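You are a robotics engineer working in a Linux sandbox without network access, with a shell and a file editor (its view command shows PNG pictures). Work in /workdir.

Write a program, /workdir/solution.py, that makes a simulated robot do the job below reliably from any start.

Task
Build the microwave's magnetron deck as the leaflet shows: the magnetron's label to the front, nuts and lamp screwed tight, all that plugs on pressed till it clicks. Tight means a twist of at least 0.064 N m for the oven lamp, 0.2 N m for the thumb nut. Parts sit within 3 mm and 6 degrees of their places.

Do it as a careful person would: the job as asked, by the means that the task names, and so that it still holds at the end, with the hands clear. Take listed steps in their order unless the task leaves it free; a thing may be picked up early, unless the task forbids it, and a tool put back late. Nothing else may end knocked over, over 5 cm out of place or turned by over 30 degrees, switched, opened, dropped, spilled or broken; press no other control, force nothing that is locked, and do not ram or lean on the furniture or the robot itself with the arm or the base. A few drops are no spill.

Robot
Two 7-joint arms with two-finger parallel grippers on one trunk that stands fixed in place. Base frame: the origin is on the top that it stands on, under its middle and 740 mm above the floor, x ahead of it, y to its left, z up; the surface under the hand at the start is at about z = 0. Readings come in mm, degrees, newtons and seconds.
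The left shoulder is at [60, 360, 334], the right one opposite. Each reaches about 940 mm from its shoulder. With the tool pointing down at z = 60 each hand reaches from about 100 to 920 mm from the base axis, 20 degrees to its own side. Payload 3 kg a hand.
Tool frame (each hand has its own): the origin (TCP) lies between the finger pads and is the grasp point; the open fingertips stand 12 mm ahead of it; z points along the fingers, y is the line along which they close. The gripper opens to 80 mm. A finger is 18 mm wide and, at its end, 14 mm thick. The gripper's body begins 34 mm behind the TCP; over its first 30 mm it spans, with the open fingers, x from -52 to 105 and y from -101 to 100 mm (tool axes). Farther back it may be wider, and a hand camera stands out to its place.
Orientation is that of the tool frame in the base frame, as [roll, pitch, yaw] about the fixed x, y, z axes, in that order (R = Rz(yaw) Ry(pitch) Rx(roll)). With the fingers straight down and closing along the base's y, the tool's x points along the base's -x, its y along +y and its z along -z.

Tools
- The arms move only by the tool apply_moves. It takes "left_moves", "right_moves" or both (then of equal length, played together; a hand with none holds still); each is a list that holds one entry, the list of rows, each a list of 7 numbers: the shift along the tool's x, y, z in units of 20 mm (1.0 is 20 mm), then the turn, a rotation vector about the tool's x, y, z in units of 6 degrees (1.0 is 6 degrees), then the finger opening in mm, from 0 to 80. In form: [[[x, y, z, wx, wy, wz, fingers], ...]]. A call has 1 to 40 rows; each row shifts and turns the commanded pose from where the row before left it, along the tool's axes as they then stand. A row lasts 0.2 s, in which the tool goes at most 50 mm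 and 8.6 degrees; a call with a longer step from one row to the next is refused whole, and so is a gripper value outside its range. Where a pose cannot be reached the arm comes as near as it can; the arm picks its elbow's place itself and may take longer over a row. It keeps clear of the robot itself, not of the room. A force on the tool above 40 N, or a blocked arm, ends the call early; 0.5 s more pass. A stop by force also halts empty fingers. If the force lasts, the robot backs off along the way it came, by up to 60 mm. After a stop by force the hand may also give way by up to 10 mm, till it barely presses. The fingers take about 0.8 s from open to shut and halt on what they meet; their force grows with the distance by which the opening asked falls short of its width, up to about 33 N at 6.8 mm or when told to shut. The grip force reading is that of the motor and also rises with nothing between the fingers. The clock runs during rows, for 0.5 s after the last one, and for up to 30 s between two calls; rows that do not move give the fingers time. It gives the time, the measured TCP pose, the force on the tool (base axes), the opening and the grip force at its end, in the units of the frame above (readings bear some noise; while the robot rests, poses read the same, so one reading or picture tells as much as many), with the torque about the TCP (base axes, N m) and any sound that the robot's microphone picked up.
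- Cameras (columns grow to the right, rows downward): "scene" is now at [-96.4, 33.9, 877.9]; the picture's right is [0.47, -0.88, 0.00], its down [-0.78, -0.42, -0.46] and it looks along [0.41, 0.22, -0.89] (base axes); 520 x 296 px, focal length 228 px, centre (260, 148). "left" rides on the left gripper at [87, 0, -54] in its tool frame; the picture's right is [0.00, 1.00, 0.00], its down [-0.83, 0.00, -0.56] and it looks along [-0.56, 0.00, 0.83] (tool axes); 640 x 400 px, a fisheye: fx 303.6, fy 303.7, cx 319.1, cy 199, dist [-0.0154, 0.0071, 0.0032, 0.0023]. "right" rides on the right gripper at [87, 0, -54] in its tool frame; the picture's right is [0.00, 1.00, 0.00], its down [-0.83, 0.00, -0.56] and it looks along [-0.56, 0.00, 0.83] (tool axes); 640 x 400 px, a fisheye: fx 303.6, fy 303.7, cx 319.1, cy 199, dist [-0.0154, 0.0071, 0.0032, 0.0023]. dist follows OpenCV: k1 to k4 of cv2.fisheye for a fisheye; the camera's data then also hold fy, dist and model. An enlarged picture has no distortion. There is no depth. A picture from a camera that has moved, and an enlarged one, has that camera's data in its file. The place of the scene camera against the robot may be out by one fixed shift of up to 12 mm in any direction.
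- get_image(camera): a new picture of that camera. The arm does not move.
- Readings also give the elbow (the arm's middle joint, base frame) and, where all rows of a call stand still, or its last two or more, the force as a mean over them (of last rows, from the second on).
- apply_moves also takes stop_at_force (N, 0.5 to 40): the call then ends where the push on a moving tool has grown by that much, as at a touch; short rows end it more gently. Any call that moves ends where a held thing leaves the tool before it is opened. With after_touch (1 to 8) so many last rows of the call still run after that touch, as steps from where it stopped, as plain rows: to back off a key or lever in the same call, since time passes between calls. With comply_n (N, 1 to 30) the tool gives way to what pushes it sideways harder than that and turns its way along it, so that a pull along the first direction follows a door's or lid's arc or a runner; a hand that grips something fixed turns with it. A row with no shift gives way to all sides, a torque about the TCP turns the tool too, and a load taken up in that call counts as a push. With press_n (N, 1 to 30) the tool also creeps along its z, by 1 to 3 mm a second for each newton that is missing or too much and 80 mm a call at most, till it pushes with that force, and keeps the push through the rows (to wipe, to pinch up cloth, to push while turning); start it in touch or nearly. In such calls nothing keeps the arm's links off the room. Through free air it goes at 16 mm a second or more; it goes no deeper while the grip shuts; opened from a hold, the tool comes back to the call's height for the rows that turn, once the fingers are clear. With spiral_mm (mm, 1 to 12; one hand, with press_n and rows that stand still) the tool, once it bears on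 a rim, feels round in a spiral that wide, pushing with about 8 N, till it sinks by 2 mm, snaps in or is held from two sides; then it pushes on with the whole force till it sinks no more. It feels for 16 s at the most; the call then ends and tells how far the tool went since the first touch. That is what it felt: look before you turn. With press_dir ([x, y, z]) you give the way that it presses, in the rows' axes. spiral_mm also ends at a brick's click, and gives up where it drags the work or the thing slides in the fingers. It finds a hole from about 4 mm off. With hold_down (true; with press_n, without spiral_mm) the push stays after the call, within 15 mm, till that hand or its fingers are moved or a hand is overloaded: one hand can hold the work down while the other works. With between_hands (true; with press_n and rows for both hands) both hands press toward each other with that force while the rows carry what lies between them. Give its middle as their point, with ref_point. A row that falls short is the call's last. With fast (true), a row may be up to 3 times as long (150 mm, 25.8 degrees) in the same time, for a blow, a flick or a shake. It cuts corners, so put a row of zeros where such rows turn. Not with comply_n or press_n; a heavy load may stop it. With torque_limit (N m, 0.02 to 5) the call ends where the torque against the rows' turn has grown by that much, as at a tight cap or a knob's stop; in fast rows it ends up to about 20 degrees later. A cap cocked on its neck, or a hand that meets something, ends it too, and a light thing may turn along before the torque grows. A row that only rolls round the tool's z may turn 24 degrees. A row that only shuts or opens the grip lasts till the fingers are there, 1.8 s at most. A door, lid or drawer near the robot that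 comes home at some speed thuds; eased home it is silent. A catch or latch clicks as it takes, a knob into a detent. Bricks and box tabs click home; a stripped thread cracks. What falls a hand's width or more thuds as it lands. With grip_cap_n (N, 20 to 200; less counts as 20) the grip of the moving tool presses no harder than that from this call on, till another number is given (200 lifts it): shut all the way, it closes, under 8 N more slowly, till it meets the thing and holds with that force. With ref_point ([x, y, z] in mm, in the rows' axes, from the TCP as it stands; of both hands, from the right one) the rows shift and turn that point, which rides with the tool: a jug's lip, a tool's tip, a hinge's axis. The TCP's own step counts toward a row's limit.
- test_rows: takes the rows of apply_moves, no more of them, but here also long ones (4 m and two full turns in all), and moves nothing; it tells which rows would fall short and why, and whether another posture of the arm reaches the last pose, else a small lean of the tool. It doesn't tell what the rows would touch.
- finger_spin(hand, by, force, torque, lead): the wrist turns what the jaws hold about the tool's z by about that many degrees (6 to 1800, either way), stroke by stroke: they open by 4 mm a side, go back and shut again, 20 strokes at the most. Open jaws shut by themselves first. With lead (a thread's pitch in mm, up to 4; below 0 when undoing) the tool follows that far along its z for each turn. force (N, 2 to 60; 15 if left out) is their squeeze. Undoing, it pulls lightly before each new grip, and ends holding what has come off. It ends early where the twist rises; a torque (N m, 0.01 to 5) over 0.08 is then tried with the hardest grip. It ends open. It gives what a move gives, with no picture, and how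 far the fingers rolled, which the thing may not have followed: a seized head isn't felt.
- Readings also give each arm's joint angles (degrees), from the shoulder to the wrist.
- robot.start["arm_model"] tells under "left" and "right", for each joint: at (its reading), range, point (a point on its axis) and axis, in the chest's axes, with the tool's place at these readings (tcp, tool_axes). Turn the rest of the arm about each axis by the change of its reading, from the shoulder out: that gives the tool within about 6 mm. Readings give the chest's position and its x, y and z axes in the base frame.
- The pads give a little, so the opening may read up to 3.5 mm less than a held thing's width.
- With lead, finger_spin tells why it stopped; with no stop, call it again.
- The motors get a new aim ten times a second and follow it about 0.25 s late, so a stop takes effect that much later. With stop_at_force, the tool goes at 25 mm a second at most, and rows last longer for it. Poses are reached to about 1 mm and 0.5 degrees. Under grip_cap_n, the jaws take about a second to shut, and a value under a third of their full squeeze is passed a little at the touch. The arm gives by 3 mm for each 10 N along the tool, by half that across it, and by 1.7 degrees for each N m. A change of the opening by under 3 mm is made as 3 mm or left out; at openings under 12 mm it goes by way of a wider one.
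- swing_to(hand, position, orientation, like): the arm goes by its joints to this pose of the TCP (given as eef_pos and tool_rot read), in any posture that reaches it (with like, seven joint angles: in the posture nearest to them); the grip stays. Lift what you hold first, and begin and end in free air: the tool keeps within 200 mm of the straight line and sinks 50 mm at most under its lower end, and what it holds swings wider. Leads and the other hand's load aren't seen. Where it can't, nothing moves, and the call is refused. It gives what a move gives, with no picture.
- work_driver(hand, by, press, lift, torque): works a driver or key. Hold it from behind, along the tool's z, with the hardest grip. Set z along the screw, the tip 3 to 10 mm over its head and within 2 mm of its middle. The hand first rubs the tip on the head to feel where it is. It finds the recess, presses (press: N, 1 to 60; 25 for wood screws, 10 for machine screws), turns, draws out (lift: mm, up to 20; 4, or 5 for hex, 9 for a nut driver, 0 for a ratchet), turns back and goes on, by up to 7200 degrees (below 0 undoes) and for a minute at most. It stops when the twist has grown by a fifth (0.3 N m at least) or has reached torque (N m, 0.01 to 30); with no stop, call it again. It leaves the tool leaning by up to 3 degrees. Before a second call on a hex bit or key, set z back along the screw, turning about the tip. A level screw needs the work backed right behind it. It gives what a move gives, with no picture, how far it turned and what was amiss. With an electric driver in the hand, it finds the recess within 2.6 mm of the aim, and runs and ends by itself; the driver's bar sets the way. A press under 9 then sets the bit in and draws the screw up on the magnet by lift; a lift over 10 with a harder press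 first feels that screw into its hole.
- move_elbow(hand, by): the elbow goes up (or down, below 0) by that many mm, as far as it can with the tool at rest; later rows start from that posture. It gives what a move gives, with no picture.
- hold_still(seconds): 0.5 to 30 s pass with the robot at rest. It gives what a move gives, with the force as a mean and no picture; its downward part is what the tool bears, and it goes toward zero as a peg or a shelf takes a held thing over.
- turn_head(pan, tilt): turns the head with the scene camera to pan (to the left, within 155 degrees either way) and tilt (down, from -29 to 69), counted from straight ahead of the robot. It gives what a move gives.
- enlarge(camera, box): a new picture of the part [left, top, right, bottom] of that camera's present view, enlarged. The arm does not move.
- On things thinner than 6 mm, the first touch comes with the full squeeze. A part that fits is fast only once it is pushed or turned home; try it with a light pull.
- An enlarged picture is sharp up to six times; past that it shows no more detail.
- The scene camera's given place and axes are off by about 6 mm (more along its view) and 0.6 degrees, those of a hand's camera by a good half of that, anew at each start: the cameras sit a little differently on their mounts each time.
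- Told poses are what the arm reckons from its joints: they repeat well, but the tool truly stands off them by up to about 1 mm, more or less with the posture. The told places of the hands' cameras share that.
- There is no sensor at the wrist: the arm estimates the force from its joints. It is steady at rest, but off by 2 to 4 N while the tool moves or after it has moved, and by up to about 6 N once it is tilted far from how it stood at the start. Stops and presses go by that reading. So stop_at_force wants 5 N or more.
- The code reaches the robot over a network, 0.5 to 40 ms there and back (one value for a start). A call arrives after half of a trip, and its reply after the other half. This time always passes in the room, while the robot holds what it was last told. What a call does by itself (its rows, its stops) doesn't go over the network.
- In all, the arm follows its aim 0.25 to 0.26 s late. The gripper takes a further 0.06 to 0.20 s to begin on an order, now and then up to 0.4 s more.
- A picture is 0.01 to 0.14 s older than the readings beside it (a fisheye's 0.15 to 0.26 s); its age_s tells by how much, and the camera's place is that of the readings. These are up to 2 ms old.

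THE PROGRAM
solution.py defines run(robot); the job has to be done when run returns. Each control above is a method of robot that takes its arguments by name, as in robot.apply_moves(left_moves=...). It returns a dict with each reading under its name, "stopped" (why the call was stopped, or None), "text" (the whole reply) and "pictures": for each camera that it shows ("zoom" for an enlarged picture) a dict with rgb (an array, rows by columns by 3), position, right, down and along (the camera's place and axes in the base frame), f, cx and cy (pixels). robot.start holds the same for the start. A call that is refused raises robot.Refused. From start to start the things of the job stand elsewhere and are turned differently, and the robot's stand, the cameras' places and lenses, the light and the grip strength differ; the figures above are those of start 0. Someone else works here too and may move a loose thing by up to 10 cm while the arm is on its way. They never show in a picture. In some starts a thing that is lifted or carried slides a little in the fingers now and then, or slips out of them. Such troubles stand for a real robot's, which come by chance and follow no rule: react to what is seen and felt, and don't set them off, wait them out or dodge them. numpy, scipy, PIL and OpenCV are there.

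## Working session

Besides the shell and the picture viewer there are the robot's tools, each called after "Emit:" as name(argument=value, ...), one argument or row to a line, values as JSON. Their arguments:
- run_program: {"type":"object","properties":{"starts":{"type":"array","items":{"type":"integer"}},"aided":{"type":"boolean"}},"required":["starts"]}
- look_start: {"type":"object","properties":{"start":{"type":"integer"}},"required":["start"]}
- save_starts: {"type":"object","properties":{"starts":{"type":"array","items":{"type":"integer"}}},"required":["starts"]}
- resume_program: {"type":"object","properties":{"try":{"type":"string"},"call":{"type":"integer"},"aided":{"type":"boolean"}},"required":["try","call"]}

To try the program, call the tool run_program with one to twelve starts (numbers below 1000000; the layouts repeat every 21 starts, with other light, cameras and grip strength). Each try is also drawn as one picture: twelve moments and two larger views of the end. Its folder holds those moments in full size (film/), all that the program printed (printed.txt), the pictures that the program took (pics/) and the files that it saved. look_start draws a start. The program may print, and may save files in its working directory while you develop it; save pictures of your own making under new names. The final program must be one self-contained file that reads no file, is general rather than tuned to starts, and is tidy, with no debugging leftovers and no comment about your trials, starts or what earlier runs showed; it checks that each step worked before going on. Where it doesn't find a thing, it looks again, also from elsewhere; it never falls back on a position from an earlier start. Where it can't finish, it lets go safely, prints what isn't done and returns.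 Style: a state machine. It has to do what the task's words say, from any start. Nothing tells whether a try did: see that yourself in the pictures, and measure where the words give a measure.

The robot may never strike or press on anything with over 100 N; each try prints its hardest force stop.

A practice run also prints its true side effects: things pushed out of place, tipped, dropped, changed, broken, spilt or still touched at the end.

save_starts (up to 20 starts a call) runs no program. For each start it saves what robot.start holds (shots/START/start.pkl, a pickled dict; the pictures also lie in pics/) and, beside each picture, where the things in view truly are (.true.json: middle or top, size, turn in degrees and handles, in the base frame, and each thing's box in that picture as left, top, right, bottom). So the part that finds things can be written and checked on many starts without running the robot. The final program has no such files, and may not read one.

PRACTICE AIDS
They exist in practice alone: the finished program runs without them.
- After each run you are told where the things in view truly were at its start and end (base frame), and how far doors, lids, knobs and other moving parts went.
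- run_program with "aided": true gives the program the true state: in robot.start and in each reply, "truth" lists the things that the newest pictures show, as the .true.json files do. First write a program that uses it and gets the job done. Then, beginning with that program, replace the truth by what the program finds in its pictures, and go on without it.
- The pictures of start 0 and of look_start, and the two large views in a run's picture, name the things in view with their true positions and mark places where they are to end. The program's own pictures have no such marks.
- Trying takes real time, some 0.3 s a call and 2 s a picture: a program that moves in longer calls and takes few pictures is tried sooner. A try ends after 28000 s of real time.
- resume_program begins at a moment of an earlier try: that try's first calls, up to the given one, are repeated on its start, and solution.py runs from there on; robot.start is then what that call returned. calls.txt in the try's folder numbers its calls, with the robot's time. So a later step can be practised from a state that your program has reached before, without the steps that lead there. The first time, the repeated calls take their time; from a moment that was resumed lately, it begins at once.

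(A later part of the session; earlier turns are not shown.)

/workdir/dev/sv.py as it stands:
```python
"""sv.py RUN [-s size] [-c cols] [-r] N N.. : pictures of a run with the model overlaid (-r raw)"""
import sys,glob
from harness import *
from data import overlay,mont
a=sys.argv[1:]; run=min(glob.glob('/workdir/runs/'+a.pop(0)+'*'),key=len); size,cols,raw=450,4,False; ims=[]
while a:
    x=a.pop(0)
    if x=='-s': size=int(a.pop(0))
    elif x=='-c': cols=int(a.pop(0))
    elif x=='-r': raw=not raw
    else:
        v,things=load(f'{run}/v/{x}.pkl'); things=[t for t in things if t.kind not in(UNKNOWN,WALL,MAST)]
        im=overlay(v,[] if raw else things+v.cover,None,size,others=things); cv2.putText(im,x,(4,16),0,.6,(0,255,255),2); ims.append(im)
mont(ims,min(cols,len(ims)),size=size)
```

View /tmp/m.png

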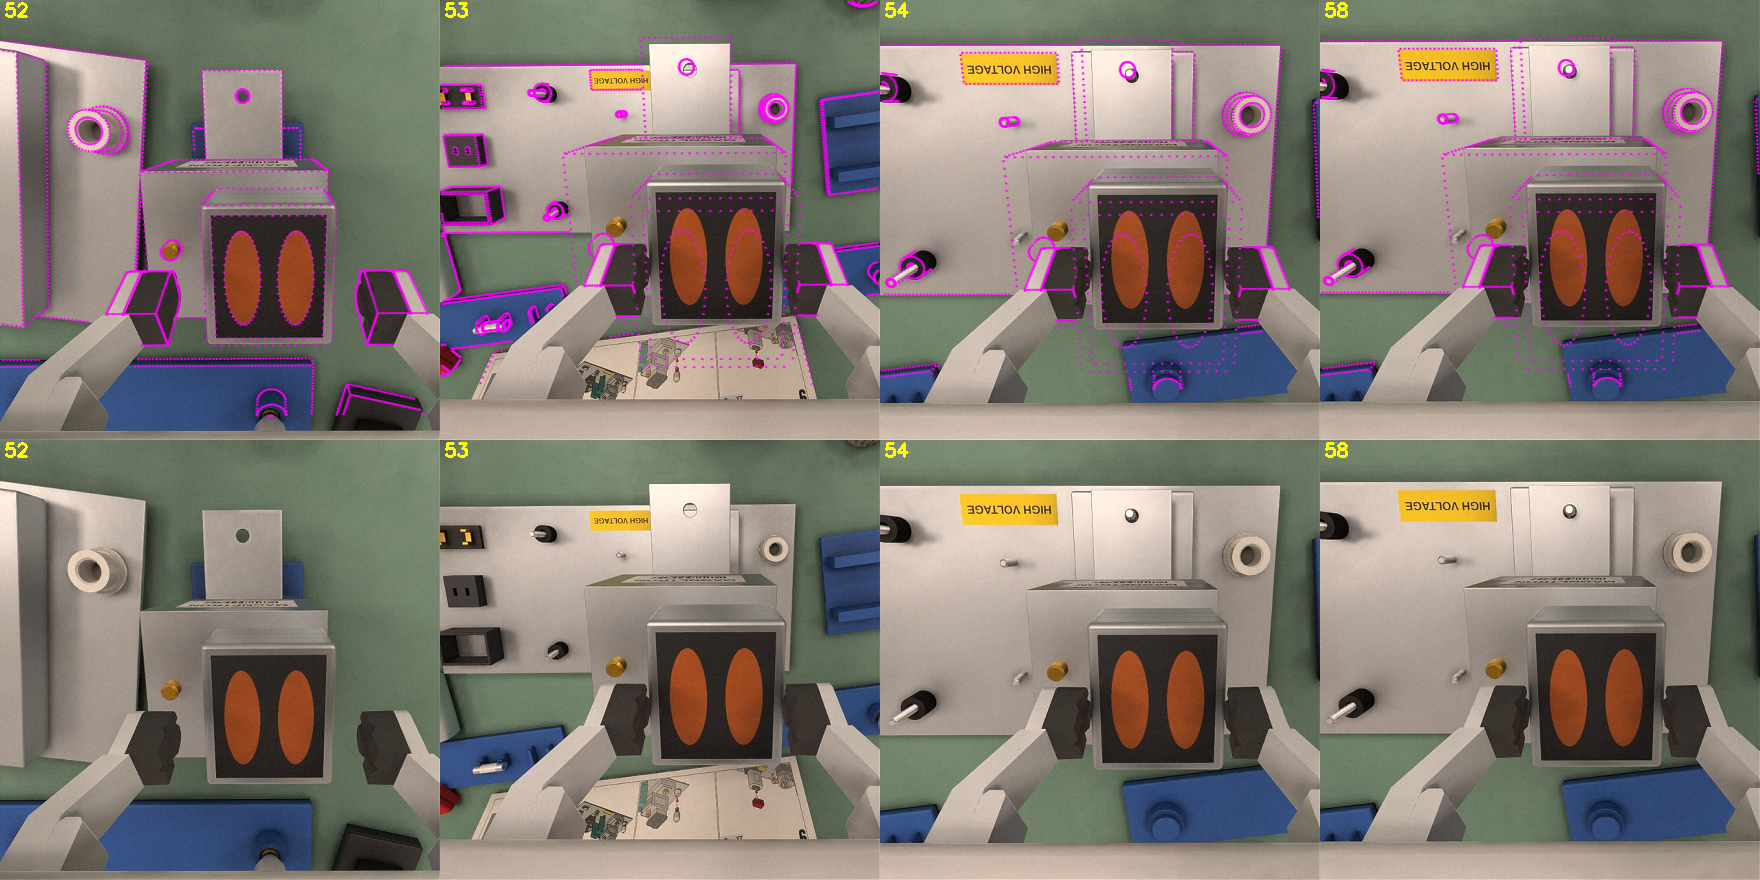

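```bash
cd /workdir/dev; python3 sv.py 028_start31 -s 600 -c 2 21 22; cp /tmp/m.png /tmp/m1.png; grep -h 'passed its limit' ../runs/02[678]_start*/texts.txt | cut -c1-140 | head -12; for f in ../runs/02[678]_start*/log.txt; do grep -H '  stud' $f | sed -e 's/.*runs.//' -e 's/.log.txt//' -e 's/\[ */[/g' | cut -c1-130; done
```

```text
147.40 apply_moves {} | stops so far: 1, the hardest at 40 N / stopped in row 17 (right hand): the force on the tool passed its limit at 40 
146.30 apply_moves {} | stops so far: 1, the hardest at 40 N / stopped in row 22 (right hand): the force on the tool passed its limit at 40 
370.50 apply_moves {'stop_at_force': 10} | stops so far: 1, the hardest at 40 N / stopped in row 8 (left hand): the force on the tool passed
1196.10 apply_moves {'stop_at_force': 10} | stops so far: 1, the hardest at 40 N / stopped in row 4 (right hand): the force on the tool pass
147.20 apply_moves {} | stops so far: 1, the hardest at 40 N / stopped in row 15 (right hand): the force on the tool passed its limit at 40 
139.80 apply_moves {} | stops so far: 1, the hardest at 40 N / stopped in row 13 (right hand): the force on the tool passed its limit at 40 
156.30 apply_moves {} | stops so far: 1, the hardest at 40 N / stopped in row 17 (right hand): the force on the tool passed its limit at 40 
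142.60 apply_moves {} | stops so far: 1, the hardest at 40 N / stopped in row 11 (right hand): the force on the tool passed its limit at 40 
189.70 apply_moves {} | stops so far: 2, the hardest at 40 N / stopped in row 10 (right hand): the force on the tool passed its limit at 40 
240.50 apply_moves {} | stops so far: 3, the hardest at 40 N / stopped in row 10 (right hand): the force on the tool passed its limit at 40 
026_start23:  stud right 0 5.9 [13.9 -10.9  -0.7] [-1. -1.  1.]
026_start23:  [v21]  [v22]  study 0.67 [1.8 0.8] [37. -176.    5.] [-0.01 -0.    1.  ]
026_start23:  [v29]  [v30]  study 0.72 [2.3 2.1] [482. -420.    6.] [0. -0.  1.]
026_start23:  [v37]  [v38]  study 0.68 [2.4 0.2] [474. 173.  18.] [0. 0. 1.]
026_start23:  [v45]  [v46]  study 0.52 [0.8 0.1] [280. 342.  65.] [-0. -0.  1.]
026_start23:  [v53]  [v54]  study 0.53 [0.5 0.1] [180. -222.   27.] [0. 0. 1.]
026_start23:  [v61]  [v62]  study 0.63 [0.3 2.3] [297. -310.   16.] [-0.01 -0.    1.  ]
026_start23:  [v73]  [v74]  study 0.60 [1.1 2.3] [359. -309.   16.] [-0.01  0.01  1.  ]
026_start23:  [v85]  [v86]  study 0.62 [1.3 1.1] [300. -365.   16.] [0. -0.  1.]
026_start23:  [v97]  [v98]  study 0.62 [1.1 1.6] [341. -384.   15.] [-0.01 -0.01  1.  ]
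026_start23:  [v109]  [v110]  study 0.59 [2.  0.6] [474. 248.  18.] [-0.  0.  1.]
026_start23:  [v118]  [v119]  study 0.57 [1.3 1. ] [407.  88.   8.] [-1.   -0.09 -0.01]
026_start23:  [v123]  [v124]  study 0.57 [3.7 0.7] [447.  62.   8.] [-1.    0.04 -0.  ]
026_start23:  [v132]  [v133]  study 0.53 [0.5 0.1] [302. 458.  50.] [0. 0. 1.]
026_start23:  [v140]  [v141]  study 0.73 [1. 1.] [472. 507.  14.] [-0.  0.  1.]
026_start23:  [v148]  [v149]  study 0.77 [1.7 2.3] [506. -313.   14.] [-0.   -1.   -0.01]
026_start23:  [v153]  [v154]  study 0.73 [4.2 0.2] [590. -397.   13.] [-0. -1.  0.]
026_start23:  [v162]  [v163]  study 0.73 [0.6 0.8] [455. -99.  21.] [-0.    0.08  1.  ]
026_start23:  [v170]  [v171]  study 0.49 [1.2 0.8] [430. -325.   45.] [-0. -0.  1.]
026_start23:  [v178]  [v179]  study 0.66 [1.8 0.4] [398. 140.   9.] [0.   0.01 1.  ]
026_start23:  [v186]  [v187]  study 0.67 [3.4 1.6] [492. 391.  20.] [-1.   -0.01 -0.05]
026_start23:  [v191]  [v192]  study 0.72 [4.9 16.2] [555. 537.  13.] [-1.    0.05 -0.05]
026_start23:  [v196]  [v197]  study 0.69 [5.3 16.1] [252. 666.  13.] [-1.   -0.02 -0.05]
026_start23:  [v201]  [v202]  study 0.71 [4.9 16.4] [475. 561.  14.] [-1.   -0.04 -0.05]
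026_start23:  [v206]  [v207]  study 0.72 [7.3 16. ] [474. 554.  14.] [-1.   -0.03 -0.04]
026_start23:  [v211]  [v212]  study 0.73 [4.7 16.1] [155. 682.  14.] [-1.   -0.01 -0.05]
026_start23:  [v216]  [v217]  study 0.75 [5.9 15.5] [315. 619.  14.] [-1.    0.02 -0.04]
026_start23:  [v221]  [v222]  study 0.71 [4.5 16.3] [214. 563.  14.] [-1.    0.02 -0.05]
026_start23:  [v226]  [v227]  study 0.69 [5.1 16.8] [471. 565.  13.] [-1.   -0.03 -0.05]
026_start23:  [v231]  [v232]  study 0.70 [4.2 16.4] [474. 560.  14.] [-1.   -0.   -0.06]
026_start23:  [v236]  [v237]  study 0.74 [4.8 15.7] [353. 524.  14.] [-1.   -0.   -0.04]
026_start24:  stud right 0 5.8 [19.5 -22.9   0.1] [-17.  16.  -1.] [28.3 -30.2   0.1] [-18.  16.  -1.] [28.3 -30.2   0. ] [-12.   
026_start24:  [v21]  [v22]  study 0.75 [1.4 0.3] [269. -254.    6.] [-0. -0.  1.]
026_start24:  [v29]  [v30]  study 0.77 [0.9 0.7] [573. -140.    7.] [0. -0.  1.]
026_start24:  [v37]  [v38]  study 0.73 [0.7 0.6] [481. 364.  19.] [0. 0. 1.]
026_start24:  [v45]  [v46]  study 0.72 [1.  0.7] [392. 360.  41.] [0.11 -0.02  0.99]
026_start24:  [v53]  [v54]  study 0.60 [0.8 0.1] [321. 594.  65.] [0. 0. 1.]
026_start24:  [v61]  [v62]  study 0.60 [1.  0.2] [120.  80.  26.] [0. -0.  1.]
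026_start24:  [v65]  [v66]  study 0.55 [59.1  0.3] [174.  99.  27.] [0. -0.  1.]
026_start24:  [v73]  [v74]  study 0.62 [3.7 2.5] [295. -109.   16.] [-0.  0.  1.]
026_start24:  [v86]  [v87]  study 0.62 [2.4 1.3] [354. -109.   16.] [0.   0.01 1.  ]
026_start24:  [v98]  [v99]  study 0.64 [1.9 1.6] [296. -165.   16.] [-0. -0.  1.]
026_start24:  [v110]  [v111]  study 0.61 [0.6 1.5] [353. -165.   16.] [0.   0.01 1.  ]
026_start24:  [v122]  [v123]  study 0.65 [1.  0.2] [467. 616.  17.] [0.03 -0.13  0.99]
026_start24:  [v130]  [v131]  study 0.70 [1.3 2.1] [448. 199.   9.] [-1.   -0.02 -0.  ]
026_start24:  [v135]  [v136]  study 0.53 [2.2 0.8] [149. -21.   9.] [0.97  0.25 -0.01]
026_start24:  [v144]  [v145]  study 0.61 [1.4 0.1] [328. 767.  50.] [-0. -0.  1.]
026_start24:  [v152]  [v153]  study 0.76 [0.9 0.7] [83. 552.  14.] [0. -0.  1.]
026_start24:  [v160]  [v161]  study 0.83 [1.4 1.1] [430. -132.   14.] [-0. -1.  0.]
026_start24:  [v169]  [v170]  study 0.26 [25.8 120.2] [347.  80.  26.] [-1.    0.03 -0.02]
026_start24:  [v172]  [v173]  study 0.26 [11.7 106.9] [351.  83.  37.] [0.35 -0.94 -0.02]
026_start24:  [v176]  [v177]  study 0.39 [2.6 2.3] [353.  86.  38.] [-0.39  0.92 -0.  ]
026_start24:  [v180]  [v181]  study 0.27 [7.2 0.6] [354.  88.  36.] [0.41 -0.91  0.01]
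026_start24:  [v184]  [v185]  study 0.27 [4.4 87.5] [352.  91.  36.] [-0.92 -0.37  0.09]
026_start24:  [v187]  [v188]  study 0.33 [0.9 3.5] [352.  91.  37.] [0.9  0.42 0.08]
026_start24:  [v190]  [v191]  study 0.50 [1.7 5. ] [353.  92.  36.] [0.91  0.41 -0.01]
026_start24:  [v194]  [v195]  study 0.34 [1.8 3.5] [353.  94.  37.] [0.89 0.45 0.03]
026_start24:  [v197]  [v198]  study 0.30 [2.3 3.3] [351.  94.  36.] [0.9  0.43 0.08]
026_start24:  [v200]  [v201]  study 0.34 [7.7 152.3] [354.  87.  35.] [-0.04 -0.93  0.35]
026_start26:  [v19]  [v20]  study 0.73 [1.3 0.8] [382. -379.    6.] [0. -0.  1.]
026_start26:  [v27]  [v28]  study 0.74 [1.7 0.7] [224. -452.    7.] [-0.  0.  1.]
026_start26:  [v35]  [v36]  study 0.70 [1.5 0.7] [478. 169.  19.] [-0. -0.  1.]
026_start26:  [v43]  [v44]  study 0.58 [1.  0.1] [230. 391.  65.] [-0. -0.  1.]
026_start26:  [v51]  [v52]  study 0.53 [0.8 0.1] [72. -180.   26.] [-0. -0.  1.]
026_start26:  [v59]  [v60]  study 0.64 [1.4 2.4] [244. -322.   15.] [-0.02  0.    1.  ]
026_start26:  [v71]  [v72]  study 0.63 [1.1 3.4] [307. -327.   17.] [-0.03  0.07  1.  ]
026_start26:  [v83]  [v84]  study 0.64 [0.1 1.7] [249. -377.   16.] [-0.  0.  1.]
026_start26:  [v95]  [v96]  study 0.61 [1.7 1.6] [308. -371.   16.] [-0.  0.  1.]
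026_start26:  [v107]  [v108]  study 0.58 [1. 1.] [579. 406.  12.] [0.01 0.   1.  ]
026_start26:  [v116]  [v117]  study 0.65 [2.7 2. ] [432. 289.  13.] [-0.9   0.03  0.43]
026_start26:  [v124]  [v125]  study 0.56 [0.7 0.1] [309. 578.  50.] [0. -0.  1.]
026_start26:  [v133]  [v134]  study 0.75 [1.4 0.2] [129. 126.  14.] [-0.  0.  1.]
026_start26:  [v141]  [v142]  study 0.70 [0.8 0.4] [467. -26.  18.] [0.3  -0.95 -0.  ]
026_start26:  [v146]  [v147]  study 0.72 [0.4 0.5] [129.   1.  14.] [-0.  1. -0.]
026_start26:  [v154]  [v155]  study 0.70 [1.6 1.2] [470. -140.   21.] [0.   -0.08  1.  ]
026_start26:  [v162]  [v163]  study 0.52 [2.3 0.2] [447. -417.   45.] [-0. -0.  1.]
026_start26:  [v170]  [v171]  study 0.63 [1.2 5.2] [401. -239.   11.] [0. -1. -0.]
026_start26:  [v178]  [v179]  study 0.59 [1.1 1.8] [478. 370.  35.] [-0.  0.  1.]
026_start27:  stud right 0 5.8 [17.9 -24.8  -0.1] [-16.  14.   1.] [25.8 -32.3  -0.3] [-18.  12.   0.] [25.8 -32.3  -0.2] [-12.  -
026_start27:  [v21]  [v22]  study 0.73 [0.8 0.3] [334. -121.    6.] [-0.  0.  1.]
026_start27:  [v29]  [v30]  study 0.74 [1.5 0.2] [40. -128.    6.] [-0.  0.  1.]
026_start27:  [v37]  [v38]  study 0.70 [1.5 0.4] [478. 270.  19.] [-0.  0.  1.]
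026_start27:  [v45]  [v46]  study 0.55 [0.3 0.2] [323. 498.  65.] [0. 0. 1.]
026_start27:  [v53]  [v54]  study 0.55 [59.7  0.7] [155. -158.   26.] [-0. -0.  1.]
026_start27:  [v61]  [v62]  study 0.62 [0.7 1.3] [336. -221.   15.] [0. 0. 1.]
026_start27:  [v73]  [v74]  study 0.65 [0.8 0.9] [277. -229.   16.] [-0.01 -0.01  1.  ]
026_start27:  [v85]  [v86]  study 0.63 [0.7 1.1] [286. -285.   16.] [-0.01  0.    1.  ]
026_start27:  [v97]  [v98]  study 0.69 [1.3 1.1] [363. -289.   16.] [-0. -0.  1.]
026_start27:  [v109]  [v110]  study 0.55 [0.7 0.2] [477. 345.  19.] [0. 0. 1.]
026_start27:  [v118]  [v119]  study 0.67 [0.9 1.4] [462. 112.   9.] [-1.   -0.03  0.01]
026_start27:  [v126]  [v127]  study 0.51 [2.  0.5] [208. 662.  50.] [0.   -0.01  1.  ]
026_start27:  [v135]  [v136]  study 0.72 [1.  0.4] [129. 525.  14.] [-0.  0.  1.]
026_start27:  [v143]  [v144]  study 0.65 [1.7 0.7] [429. -239.   15.] [-0.   -0.97  0.26]
026_start27:  [v151]  [v152]  study 0.69 [6.9 178.5] [320. -41.  44.] [-0.  0. -1.]
026_start27:  [v156]  [v157]  study 0.69 [1.7 0.5] [509. -360.   14.] [-1.  0. -0.]
026_start27:  [v164]  [v165]  study 0.70 [1.4 0.7] [469. -34.  22.] [0.   -0.01  1.  ]
026_start27:  [v172]  [v173]  study 0.58 [0.6 1.4] [580. -137.   17.] [0. -1. -0.]
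026_start27:  [v177]  [v178]  study 0.46 [0.7 0.9] [569. -380.   17.] [-0.02 -1.   -0.  ]
026_start27:  [v185]  [v186]  study 0.65 [1.  0.9] [444. 173.  10.] [-0.    0.01  1.  ]
026_start27:  [v193]  [v194]  study 0.71 [0.7 0.5] [463. 441.  21.] [-1.   -0.   -0.05]
026_start28:  stud right 0 5.8 [22.  -20.1  -1.2] [-2.  2.  0.]
026_start28:  [v21]  [v22]  study 0.78 [0.5 1.3] [100. -209.    7.] [-0. -0.  1.]
026_start28:  [v29]  [v30]  study 0.75 [0.5 0.4] [152. -270.    6.] [-0.  0.  1.]
026_start28:  [v31]  [v32]  study 0.75 [0.3 0.1] [152. -270.    7.] [-0.  0.  1.]
026_start28:  [v33]  [v34]  study 0.77 [0.3 0.1] [152. -270.    7.] [-0.  0.  1.]
026_start28:  [v36]  [v37]  study 0.77 [0.2 0.2] [152. -270.    7.] [0. -0.  1.]
026_start28:  [v39]  [v40]  study 0.77 [0.8 0.3] [153. -270.    6.] [0. -0.  1.]
026_start28:  [v41]  [v42]  study 0.78 [0.2 0. ] [153. -270.    6.] [0. -0.  1.]
026_start28:  [v49]  [v50]  study 0.70 [0.7 0.2] [446. 192.  19.] [0. 0. 1.]
026_start28:  [v53]  [v54]  study 0.69 [6.3 6.2] [292. 151.  41.] [-0.05 -0.09  0.99]
026_start28:  [v61]  [v62]  study 0.58 [1.1 0.1] [288. 369.  65.] [-0. -0.  1.]
026_start28:  [v69]  [v70]  study 0.56 [1.1 0.2] [309. -229.   27.] [-0. -0.  1.]
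026_start28:  [v77]  [v78]  study 0.64 [1.1 1.8] [253. -343.   16.] [-0.01 -0.    1.  ]
026_start28:  [v89]  [v90]  study 0.66 [1.1 0.6] [313. -353.   16.] [-0.01  0.    1.  ]
026_start28:  [v102]  study 0.63 [0.9 0.6] [226. -407.   16.] [-0.01 -0.    1.  ]
026_start28:  [v103]  [v104]  study 0.65 [0.4 0.1] [226. -407.   16.] [-0.01 -0.    1.  ]
026_start28:  [v115]  [v116]  study 0.65 [2.  0.8] [304. -409.   16.] [-0.01  0.    1.  ]
026_start28:  [v127]  [v128]  study 0.60 [0.8 1.1] [519. 346.  16.] [-0.06  0.09  0.99]
026_start28:  [v135]  [v136]  study 0.59 [1.6 3.1] [441. 291.  17.] [-1.   -0.04 -0.01]
026_start28:  [v143]  [v144]  study 0.55 [0.9 0.3] [415. 573.  50.] [0. 0. 1.]
026_start28:  [v147]  [v148]  study 0.56 [1.1 0.2] [413. 571.  50.] [0. 0. 1.]
026_start28:  [v156]  [v157]  study 0.74 [0.4 0.7] [215. 482.  14.] [-0.  0.  1.]
026_start28:  [v164]  [v165]  study 0.70 [1.2 0.2] [422.  62.  14.] [0.01 -1.    0.  ]
026_start28:  [v169]  [v170]  study 0.72 [1.2 0.2] [331. 581.  14.] [0. -1.  0.]
026_start28:  [v178]  [v179]  study 0.82 [2.2 5.2] [246. -128.   37.] [-0.    0.13  0.99]
026_start28:  [v186]  [v187]  study 0.71 [0.4 0.2] [457. -115.   22.] [0.01 -0.07  1.  ]
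026_start28:  [v194]  [v195]  study 0.56 [1.2 0.4] [445. -268.   53.] [0. -0.  1.]
026_start28:  [v202]  [v203]  study 0.69 [1.3 0.8] [483. -364.    9.] [-0.01  0.01  1.  ]
026_start28:  [v211]  [v212]  study 0.51 [1.4 2.9] [453. 392.  36.] [-0.01  0.    1.  ]
026_start30:  stud right 0 5.8 [16.  -24.4   0.4] [-15.  15.  -0.] [25.4 -31.8  -0.3] [-18.  14.  -1.] [25.4 -31.8  -0.3] [-13.  -
026_start30:  [v21]  [v22]  study 0.73 [0.6 1. ] [414. -23.   6.] [-0. -0.  1.]
026_start30:  [v29]  [v30]  study 0.73 [0.8 0.4] [429. -216.    6.] [0. -0.  1.]
026_start30:  [v37]  [v38]  study 0.67 [1.1 0.2] [477. 370.  19.] [-0.01 -0.    1.  ]
026_start32:  stud right 0 5.8 [26.  -19.2  -1.7] [-18.  10.   0.] [34.5 -24.7  -2. ] [-17.  12.  -2.] [34.6 -24.8  -2. ] [-4.  3.
026_start32:  [v21]  [v22]  study 0.76 [0.8 0.7] [120. -132.    6.] [-0. -0.  1.]
026_start32:  [v29]  [v30]  study 0.78 [0.6 0.9] [26. -139.    6.] [-0.  0.  1.]
026_start32:  [v37]  [v38]  study 0.76 [1.4 0.4] [155. -272.    7.] [-0.  0.  1.]
026_start32:  [v39]  [v40]  study 0.75 [0.9 0.3] [155. -273.    6.] [-0. -0.  1.]
026_start32:  [v41]  [v42]  study 0.74 [1.4 0.3] [154. -272.    7.] [-0.  0.  1.]
026_start32:  [v44]  [v45]  study 0.76 [0.2 0.1] [155. -273.    6.] [0. -0.  1.]
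026_start32:  [v47]  [v48]  study 0.76 [0.7 0. ] [154. -272.    7.] [0. -0.  1.]
026_start32:  [v49]  [v50]  study 0.76 [0.2 0.1] [154. -272.    7.] [0. -0.  1.]
026_start32:  [v52]  [v53]  study 0.76 [0.6 0.1] [155. -272.    6.] [0. -0.  1.]
026_start32:  [v55]  [v56]  study 0.76 [1.6 0.3] [155. -273.    6.] [0. 0. 1.]
026_start32:  [v57]  [v58]  study 0.76 [0.3 0.3] [155. -273.    6.] [-0. -0.  1.]
026_start32:  [v60]  [v61]  study 0.76 [0.9 0.1] [154. -272.    6.] [0. -0.  1.]
026_start32:  [v63]  [v64]  study 0.77 [1.6 0.2] [154. -272.    6.] [-0. -0.  1.]
026_start36:  stud right 0 5.9 [12.8 -27.2   0.7] [-16.  17.  -0.] [20.6 -37.    0.3] [-11.  18.  -6.] [20.7 -37.2   0.3] [-11.   
026_start36:  [v21]  [v22]  study 0.76 [1.2 0.6] [92. 91.  7.] [-0.  0.  1.]
026_start36:  [v29]  [v30]  study 0.76 [0.3 1.6] [544. -211.    7.] [0. 0. 1.]
026_start36:  [v37]  [v38]  study 0.71 [1.2 0.3] [476. 255.  19.] [-0.  0.  1.]
026_start36:  [v45]  [v46]  study 0.60 [0.7 0. ] [269. 455.  65.] [-0. -0.  1.]
026_start36:  [v53]  [v54]  study 0.58 [0.6 0.1] [255. -152.   26.] [0. -0.  1.]
026_start36:  [v61]  [v62]  study 0.63 [0.9 0.7] [294. -235.   15.] [0. 0. 1.]
026_start36:  [v73]  [v74]  study 0.65 [1.2 0.5] [353. -235.   16.] [-0.01 -0.    1.  ]
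026_start36:  [v85]  [v86]  study 0.62 [1.3 1.3] [352. -292.   15.] [-0. -0.  1.]
026_start36:  [v97]  [v98]  study 0.67 [0.3 0.5] [300. -308.   15.] [-0.  0.  1.]
026_start36:  [v109]  [v110]  study 0.55 [2.6 0.3] [463. 151.  11.] [-0.01  0.01  1.  ]
026_start36:  [v117]  [v118]  study 0.57 [0.9 0.7] [579. 460.  10.] [-0.98 -0.18 -0.02]
026_start36:  [v120]  [v121]  study 0.56 [1.  0.4] [580. 459.  10.] [1.    0.02 -0.01]
< truncated lines 171-275 >
..._start21:  [v155]  [v156]  study 0.79 [1.  0.3] [491. -279.   14.] [0.01  1.   -0.  ]
028_start21:  [v163]  [v164]  study 0.71 [0.7 0.7] [479.  65.  21.] [-0.   -0.08  1.  ]
028_start21:  [v171]  [v172]  study 0.49 [1.  0.6] [583. -137.   44.] [-0. -0.  1.]
028_start21:  [v179]  [v180]  study 0.68 [1.8 82.2] [409. -121.    9.] [0. -0.  1.]
028_start21:  [v183]  [v184]  study 0.71 [0.7 0.1] [411. -121.    9.] [-0.    0.01  1.  ]
028_start21:  [v191]  [v192]  study 0.70 [1.  2.4] [438. 495.  21.] [-1.   -0.   -0.05]
028_start22:  [v19]  [v20]  study 0.75 [0.5 0.4] [127. -119.    6.] [-0. -0.  1.]
028_start22:  [v27]  [v28]  study 0.76 [0.8 0.7] [82. -164.    6.] [-0. -0.  1.]
028_start22:  [v35]  [v36]  study 0.71 [0.5 0.4] [477. 170.  19.] [-0.  0.  1.]
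028_start22:  [v43]  [v44]  study 0.57 [0.6 0.1] [236. 382.  55.] [-0.05 -0.24  0.97]
028_start22:  [v51]  [v52]  study 0.55 [0.5 0.1] [320. -232.   26.] [0. -0.  1.]
028_start22:  [v59]  [v60]  study 0.64 [1.1 0.5] [258. -324.   15.] [-0.01 -0.    1.  ]
028_start22:  [v71]  [v72]  study 0.63 [0.2 0.3] [317. -328.   16.] [-0.01 -0.    1.  ]
028_start22:  [v83]  [v84]  study 0.64 [0.7 0.2] [235. -378.   15.] [-0. -0.  1.]
028_start22:  [v95]  [v96]  study 0.62 [1.5 1. ] [313. -384.   15.] [-0.01 -0.01  1.  ]
028_start22:  [v107]  [v108]  study 0.57 [1.3 0.7] [477. 245.  20.] [-0.01  0.01  1.  ]
028_start22:  [v115]  [v116]  study 0.67 [0.9 0.4] [555. 458.   9.] [-1.   -0.05 -0.  ]
028_start22:  [v123]  [v124]  study 0.58 [0.4 0.2] [376. 514.  50.] [-0.  0.  1.]
028_start22:  [v131]  [v132]  study 0.74 [1.  0.3] [190. 561.  14.] [-0.  0.  1.]
028_start22:  [v139]  [v140]  study 0.76 [0.4 0.8] [490. -185.   22.] [-0.   -1.   -0.02]
028_start22:  [v144]  [v145]  study 0.69 [0.9 0.1] [590. -439.   14.] [-0. -1.  0.]
028_start22:  [v152]  [v153]  study 0.71 [1.4 0.3] [478. -135.   22.] [-0.01 -0.04  1.  ]
028_start22:  [v160]  [v161]  study 0.55 [0.5 0.5] [571. -273.   45.] [0. 0. 1.]
028_start22:  [v168]  [v169]  study 0.62 [0.4 1.2] [471.  24.   9.] [0. 0. 1.]
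028_start22:  [v177]  [v178]  study 0.67 [1.7 1.8] [459. 344.  20.] [-1.   -0.02 -0.05]
028_start22:  [v182]  [v183]  study 0.63 [10.5  4.1] [477. 369.  36.] [0. 0. 1.]
028_start25:  stud right 0 5.9 [28.1 -9.7 -1.4] [-21.   9.   2.] [40.4 -14.7  -0.7] [-22.   7.   1.] [40.3 -14.7  -0.6] [-6.  5. -
028_start25:  [v21]  [v22]  study 0.77 [0.8 0.2] [73. -67.   6.] [0. 0. 1.]
028_start25:  [v29]  [v30]  study 0.75 [1.8 1.1] [270. -323.    6.] [0. -0.  1.]
028_start25:  [v37]  [v38]  study 0.72 [0.6 0.2] [478. 269.  20.] [0. 0. 1.]
028_start25:  [v45]  [v46]  study 0.57 [0.3 0.1] [330. 452.  65.] [0. 0. 1.]
028_start25:  [v53]  [v54]  study 0.57 [0.8 0.1] [317. -138.   26.] [-0.  0.  1.]
028_start25:  [v61]  [v62]  study 0.62 [1.2 0.1] [315. -210.   16.] [-0. -0.  1.]
028_start25:  [v73]  [v74]  study 0.65 [0.9 2.2] [364. -206.   16.] [0.05 -0.03  1.  ]
028_start25:  [v85]  [v86]  study 0.64 [0.7 1. ] [313. -266.   16.] [-0. -0.  1.]
028_start25:  [v97]  [v98]  study 0.63 [0.5 2.1] [373. -268.   16.] [0. -0.  1.]
028_start25:  [v109]  [v110]  study 0.62 [0.5 0.9] [238. 583.  12.] [-0.01  0.    1.  ]
028_start25:  [v117]  [v118]  study 0.62 [1.  1.5] [466.  79.  10.] [-1. -0. -0.]
028_start25:  [v122]  [v123]  study 0.66 [2.6 0.5] [149.  22.  10.] [0.97 -0.25 -0.  ]
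028_start25:  [v130]  [v131]  study 0.53 [0.9 0.1] [533. 590.  50.] [-0. -0.  1.]
028_start25:  [v138]  [v139]  study 0.75 [0.8 0.3] [43. 530.  14.] [0. 0. 1.]
028_start25:  [v146]  [v147]  study 0.74 [2.2 2.6] [653. -197.   15.] [0. -1. -0.]
028_start25:  [v151]  [v152]  study 0.76 [0.7 0.4] [591. -340.   14.] [0.01 -1.   -0.  ]
028_start25:  [v160]  [v161]  study 0.70 [1.2 0.2] [464. -49.  21.] [0.   -0.03  1.  ]
028_start25:  [v168]  [v169]  study 0.58 [1.3 0.7] [397. -350.   45.] [-0.  0.  1.]
028_start25:  [v176]  [v177]  study 0.68 [0.3 0.6] [124. -92.   9.] [0.01 0.   1.  ]
028_start25:  [v185]  [v186]  study 0.54 [0.6 1.4] [478. 469.  36.] [-0.  0.  1.]
028_start29:  [v19]  [v20]  study 0.64 [1.1 1. ] [426. -458.    5.] [0. 0. 1.]
028_start29:  [v27]  [v28]  study 0.75 [1.3 0.6] [66. -529.    7.] [0. 0. 1.]
028_start29:  [v35]  [v36]  study 0.70 [1.8 0.4] [473.  25.  19.] [0. 0. 1.]
028_start29:  [v43]  [v44]  study 0.60 [0.7 0.1] [285. 288.  65.] [-0.  0.  1.]
028_start29:  [v51]  [v52]  study 0.58 [1.7 0.3] [330. -344.   26.] [-0.  0.  1.]
028_start29:  [v59]  [v60]  study 0.64 [1.  0.5] [274. -417.   15.] [-0.  0.  1.]
028_start29:  [v71]  [v72]  study 0.64 [3.4 3.3] [352. -415.   15.] [0. 0. 1.]
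028_start29:  [v83]  [v84]  study 0.64 [1.9 1.5] [293. -471.   15.] [-0.    0.01  1.  ]
028_start29:  [v95]  [v96]  study 0.64 [0.5 0.2] [340. -469.   16.] [0.06 0.01 1.  ]
028_start29:  [v107]  [v108]  study 0.63 [1.  0.6] [469. 101.  19.] [-0.01  0.    1.  ]
028_start29:  [v116]  [v117]  study 0.62 [0.9 2.3] [139. 196.  10.] [-0.99 -0.1   0.  ]
028_start29:  [v124]  [v125]  study 0.60 [1. 0.] [455. 368.  50.] [-0. -0.  1.]
028_start29:  [v132]  [v133]  study 0.71 [0.8 0.6] [99. -9. 14.] [0. 0. 1.]
028_start29:  [v140]  [v141]  study 0.79 [1.7 1.1] [537. -402.   13.] [-0. -1. -0.]
028_start29:  [v149]  [v150]  study 0.74 [1.7 0.1] [479. -236.   21.] [0.   -0.11  0.99]
028_start29:  [v157]  [v158]  study 0.49 [1.8 0.4] [545. -318.   44.] [0. 0. 1.]
028_start29:  [v165]  [v166]  study 0.71 [0.5 1.7] [285. -537.    9.] [-0.  0.  1.]
028_start29:  [v176]  [v177]  study 0.60 [1.6 1.5] [464. 225.  35.] [-0.01 -0.    1.  ]
028_start31:  stud right 0 5.8 [5.   0.1 -0.6] [-2.  0.  4.]
028_start31:  stud right 0 5.8 [3.4  0.7 -0.8] [-0. -1.  2.]
028_start31:  stud right 0 5.8 [3.4  0.2 -0.5] [2. 2. 1.]
028_start31:  [v25]  [v26]  study 0.75 [2.2 1.1] [515. -260.    8.] [0. 0. 1.]
028_start31:  [v33]  [v34]  study 0.78 [1.5 1.4] [420. -330.    7.] [0. 0. 1.]
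028_start31:  [v41]  [v42]  study 0.70 [0.8 0.2] [478. 270.  20.] [0. 0. 1.]
028_start31:  [v49]  [v50]  study 0.57 [0.8 0. ] [308. 455.  65.] [-0.  0.  1.]
028_start33:  [v19]  [v20]  study 0.74 [1.2 0.5] [143. 225.   6.] [-0.  0.  1.]
028_start33:  [v27]  [v28]  study 0.72 [1.1 2.6] [83. -191.    6.] [0. -0.  1.]
028_start33:  [v35]  [v36]  study 0.69 [0.6 1. ] [478. 270.  19.] [0. 0. 1.]
028_start33:  [v43]  [v44]  study 0.55 [0.8 0.1] [300. 486.  65.] [0. 0. 1.]
028_start33:  [v51]  [v52]  study 0.53 [0.4 0.1] [335. -126.   26.] [0. 0. 1.]
028_start33:  [v59]  [v60]  study 0.66 [0.7 0.9] [334. -227.   15.] [0.   -0.06  1.  ]
028_start33:  [v71]  [v72]  study 0.64 [1.4 0.6] [388. -271.   15.] [-0.   -0.01  1.  ]
028_start33:  [v83]  [v84]  study 0.62 [1.5 0.9] [298. -279.   15.] [0.04 -0.03  1.  ]
028_start33:  [v95]  [v96]  study 0.62 [0.8 0.8] [360. -320.   16.] [-0.01 -0.01  1.  ]
028_start33:  [v107]  [v108]  study 0.54 [1.3 0.4] [460. 138.  11.] [-0.01 -0.    1.  ]
028_start33:  [v116]  [v117]  study 0.64 [0.7 1.1] [97. 234.   9.] [-0.99  0.11 -0.  ]
028_start33:  [v118]  [v119]  study 0.59 [0.8 0.4] [97. 233.   9.] [-0.99  0.14  0.  ]
028_start33:  [v123]  [v124]  study 0.55 [2.2 0.5] [348. -140.   10.] [0.96  0.29 -0.  ]
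028_start33:  [v133]  [v134]  study 0.50 [0.7 0.3] [499. 580.  49.] [0. 0. 1.]
028_start33:  [v141]  [v142]  study 0.69 [1.5 0.1] [237. 624.  14.] [-0. -0.  1.]
028_start33:  [v149]  [v150]  study 0.74 [0.8 0.7] [174. -111.   13.] [-0. -1. -0.]
028_start33:  [v154]  [v155]  study 0.74 [0.7 0.4] [131. -160.   13.] [-0.    1.    0.01]
028_start33:  [v162]  [v163]  study 0.65 [1.  0.5] [479. -35.  21.] [0.   0.19 0.98]
028_start33:  [v167]  [v168]  study 0.63 [1.3 0.1] [371. -140.    5.] [-0.    0.05  1.  ]
028_start33:  [v175]  [v176]  study 0.49 [0.3 0.1] [603. -187.   44.] [0. -0.  1.]
028_start33:  [v183]  [v184]  study 0.61 [1.1 0.9] [427. -63.  10.] [-0.   -1.   -0.01]
028_start33:  [v188]  [v189]  study 0.58 [0.6 1.2] [370. -140.    9.] [0.    1.   -0.02]
028_start33:  [v197]  [v198]  study 0.48 [0.5 2.2] [478. 470.  35.] [-0.  0.  1.]
028_start34:  [v19]  [v20]  study 0.71 [4.  1.2] [415. -388.    9.] [-0. -0.  1.]
028_start34:  [v29]  [v30]  study 0.73 [1.6 5.3] [516. -385.    8.] [0. 0. 1.]
028_start34:  [v39]  [v40]  study 0.69 [1.3 0.5] [476. 170.  20.] [0. -0.  1.]
028_start34:  [v47]  [v48]  study 0.54 [0.7 0. ] [317. 344.  65.] [0. 0. 1.]
028_start34:  [v55]  [v56]  study 0.54 [1.2 0.3] [605. -269.   27.] [-0.  0.  1.]
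028_start34:  [v63]  [v64]  study 0.61 [2.4 2.5] [245. -292.   17.] [-0. -0.  1.]
028_start34:  [v75]  [v76]  study 0.62 [3.6 2.1] [301. -307.   16.] [-0.01 -0.    1.  ]
028_start34:  [v87]  [v88]  study 0.64 [2.1 1.8] [230. -346.   16.] [-0.01 -0.01  1.  ]
028_start34:  [v99]  [v100]  study 0.63 [2.9 2.1] [287. -360.   16.] [-0.01  0.    1.  ]
028_start34:  [v111]  [v112]  study 0.62 [1.5 0.8] [254. 482.  12.] [0. -0.  1.]
028_start34:  [v119]  [v120]  study 0.52 [1.5 6.7] [572. 401.   9.] [-0.99  0.16  0.06]
028_start34:  [v127]  [v128]  study 0.55 [0.7 0.3] [437. 543.  50.] [-0. -0.  1.]
028_start34:  [v135]  [v136]  study 0.68 [0.9 1.1] [61. 125.  14.] [-0. -0.  1.]
028_start34:  [v143]  [v144]  study 0.70 [2.7 0.5] [400. -252.   14.] [0. -1. -0.]
028_start34:  [v154]  [v155]  study 0.71 [2.9 1. ] [478. -134.   22.] [0.   -0.01  1.  ]
028_start34:  [v162]  [v163]  study 0.50 [1.1 0.9] [163. -456.   45.] [0. 0. 1.]
028_start34:  [v172]  [v173]  study 0.53 [6.4 33.4] [294. -206.   14.] [-0.02 -0.55  0.84]
028_start34:  [v174]  [v175]  study 0.66 [5.7 33.2] [296. -207.    9.] [0. -0.  1.]
028_start34:  [v182]  [v183]  study 0.50 [0.9 1.6] [478. 371.  35.] [-0. -0.  1.]
028_start35:  stud right 0 5.8 [6.4 -6.7 -0.2] [-19.  16.  -1.] [15.3 -14.6  -0.7] [-21.  15.   1.] [15.7 -14.9  -0.8] [-8.  0.  3
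028_start35:  [v21]  [v22]  study 0.75 [0.8 0.7] [82. -151.    7.] [-0. -0.  1.]
028_start35:  [v29]  [v30]  study 0.74 [0.7 0.3] [22. -224.    6.] [-0. -0.  1.]
028_start35:  [v37]  [v38]  study 0.70 [0.9 0.2] [427. 220.  19.] [-0.  0.  1.]
028_start35:  [v39]  [v40]  study 0.70 [0.2 0.1] [427. 220.  19.] [-0. -0.  1.]
028_start35:  [v41]  [v42]  study 0.73 [0.3 0.1] [427. 219.  19.] [-0.  0.  1.]
028_start35:  [v43]  [v44]  study 0.72 [0.6 0.1] [428. 219.  19.] [-0.  0.  1.]
028_start35:  [v45]  [v46]  study 0.70 [0.4 0.2] [428. 219.  19.] [-0. -0.  1.]
028_start35:  [v47]  [v48]  study 0.75 [0.5 0.1] [428. 219.  19.] [-0.  0.  1.]
028_start35:  [v49]  [v50]  study 0.75 [0.3 0. ] [428. 219.  19.] [-0.  0.  1.]
028_start35:  [v51]  [v52]  study 0.70 [0.3 0.2] [428. 219.  19.] [-0. -0.  1.]
028_start35:  [v53]  [v54]  study 0.70 [0.4 0.1] [427. 220.  19.] [-0. -0.  1.]
028_start35:  [v55]  [v56]  study 0.70 [0.9 0.2] [428. 220.  19.] [-0. -0.  1.]
028_start35:  [v57]  [v58]  study 0.69 [0.6 0.2] [428. 220.  19.] [-0.  0.  1.]
028_start35:  [v59]  [v60]  study 0.69 [0.5 0.3] [428. 220.  19.] [-0. -0.  1.]
028_start35:  [v61]  [v62]  study 0.70 [0.3 0.2] [428. 220.  19.] [-0.  0.  1.]
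028_start35:  [v63]  [v64]  study 0.71 [0.6 0.3] [428. 221.  19.] [-0. -0.  1.]
028_start35:  [v65]  [v66]  study 0.70 [0.4 0.4] [427. 220.  19.] [0. -0.  1.]
028_start39:  stud right 0 5.9 [17.9 -21.2   0.6] [-19.  17.   0.] [29.6 -30.3   0.1] [-14.  18.  -7.] [30.  -30.4   0.1] [-10.   
028_start39:  [v21]  [v22]  study 0.68 [0.6 2.4] [207. -183.   10.] [0.61 0.18 0.77]
028_start39:  [v29]  [v30]  study 0.73 [0.5 1.2] [507. -167.    6.] [0. -0.  1.]
028_start39:  [v37]  [v38]  study 0.70 [0.8 0.7] [449. 307.  19.] [0. 0. 1.]
028_start39:  [v45]  [v46]  study 0.56 [0.6 0. ] [208. 585.  65.] [-0.  0.  1.]
028_start39:  [v53]  [v54]  study 0.53 [0.6 0.2] [310. -47.  26.] [0. -0.  1.]
028_start39:  [v61]  [v62]  study 0.64 [0.4 0.8] [302. -166.   15.] [-0.01 -0.    1.  ]
028_start39:  [v73]  [v74]  study 0.62 [3.9 1.9] [362. -159.   15.] [0. -0.  1.]
028_start39:  [v85]  [v86]  study 0.62 [0.6 1.7] [310. -222.   15.] [-0. -0.  1.]
028_start39:  [v97]  [v98]  study 0.64 [0.9 1.5] [369. -215.   15.] [-0.01 -0.    1.  ]
028_start39:  [v109]  [v110]  study 0.56 [1.  0.3] [450. 383.  19.] [0. 0. 1.]
028_start39:  [v122]  [v123]  study 0.54 [12.8  3. ] [684. 526.   8.] [-1.    0.01 -0.02]
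028_start39:  [v124]  [v125]  study 0.59 [1.5 0.9] [684. 528.   9.] [-1.   -0.04 -0.  ]
028_start39:  [v126]  [v127]  study 0.57 [1.  1.4] [684. 527.   9.] [-1.   -0.02 -0.02]
028_start39:  [v128]  [v129]  study 0.62 [0.6 0.2] [683. 527.   9.] [-1.   -0.01 -0.02]
028_start39:  [v130]  [v131]  study 0.69 [1.6 0.7] [682. 527.  11.] [-1.    0.01 -0.03]
028_start39:  [v132]  [v133]  study 0.59 [1.6 0.4] [683. 527.   9.] [-1.    0.06 -0.03]
028_start39:  [v134]  [v135]  study 0.57 [1.2 6.9] [683. 528.  10.] [-1.    0.07  0.07]
028_start39:  [v136]  [v137]  study 0.57 [1.1 4.2] [683. 528.   9.] [-1.    0.07  0.  ]
028_start39:  [v138]  [v139]  study 0.47 [3.  3.3] [685. 528.   7.] [-1.    0.09  0.05]
028_start39:  [v140]  [v141]  study 0.53 [4.  5.1] [684. 525.   7.] [-1.    0.01 -0.02]
028_start39:  [v142]  [v143]  study 0.52 [2.1 0.4] [684. 526.   8.] [-1.    0.03 -0.02]
028_start39:  [v144]  [v145]  study 0.52 [2.  5.3] [683. 528.  10.] [-1.    0.02  0.06]
028_start39:  [v146]  [v147]  study 0.59 [1.5 4.3] [683. 528.   9.] [-1.    0.02 -0.  ]
028_start39:  [v148]  [v149]  study 0.55 [0.6 0.2] [683. 528.   9.] [-1. -0. -0.]
028_start40:  [v19]  [v20]  study 0.75 [3.2 0.5] [132. -185.    7.] [-0. -0.  1.]
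028_start40:  [v27]  [v28]  study 0.72 [2.6 0.6] [189. -393.    8.] [-0.  0.  1.]
028_start40:  [v29]  [v30]  study 0.76 [2.8 0.3] [189. -391.    6.] [-0. -0.  1.]
028_start40:  [v31]  [v32]  study 0.73 [1.  0.2] [188. -392.    6.] [-0. -0.  1.]
028_start40:  [v39]  [v40]  study 0.70 [0.3 0.3] [477.  70.  19.] [-0. -0.  1.]
028_start40:  [v47]  [v48]  study 0.63 [0.8 0.1] [270. 288.  64.] [0.05 0.01 1.  ]
028_start40:  [v55]  [v56]  study 0.59 [0.6 0.3] [318. -334.   26.] [0. 0. 1.]
028_start40:  [v63]  [v64]  study 0.63 [0.4 0.9] [318. -408.   15.] [-0. -0.  1.]
028_start40:  [v75]  [v76]  study 0.65 [2.2 1. ] [378. -406.   16.] [-0.01  0.    1.  ]
028_start40:  [v87]  [v88]  study 0.61 [1.6 1.1] [318. -463.   16.] [0. -0.  1.]
028_start40:  [v99]  [v100]  study 0.61 [0.4 1.5] [378. -463.   16.] [-0. -0.  1.]
028_start40:  [v111]  [v112]  study 0.38 [0.9 0.1] [578. 255.  12.] [-0.01  0.    1.  ]
028_start40:  [v119]  [v120]  study 0.54 [1.3 0.8] [403. 242.   9.] [-0.99  0.15 -0.01]
028_start40:  [v127]  [v128]  study 0.52 [0.8 0.2] [510. 385.  50.] [-0.  0.  1.]
028_start40:  [v135]  [v136]  study 0.70 [1.3 0.2] [154.   4.  14.] [-0. -0.  1.]
028_start40:  [v143]  [v144]  study 0.80 [1.3 0.2] [445. -141.   21.] [-0.01 -1.    0.  ]
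028_start40:  [v148]  [v149]  study 0.77 [0.8 0.4] [510. -680.   14.] [0. -1.  0.]
028_start40:  [v157]  [v158]  study 0.71 [2.1 0.9] [478. -235.   22.] [0.01 0.03 1.  ]
028_start40:  [v165]  [v166]  study 0.54 [3.6 1. ] [569. -517.   44.] [0. -0.  1.]
028_start40:  [v173]  [v174]  study 0.71 [1.8 79.4] [368. -603.    9.] [-0.  0.  1.]
028_start40:  [v184]  [v185]  study 0.44 [3.7 9.6] [478. 272.  33.] [-0.11  0.11  0.99]
```

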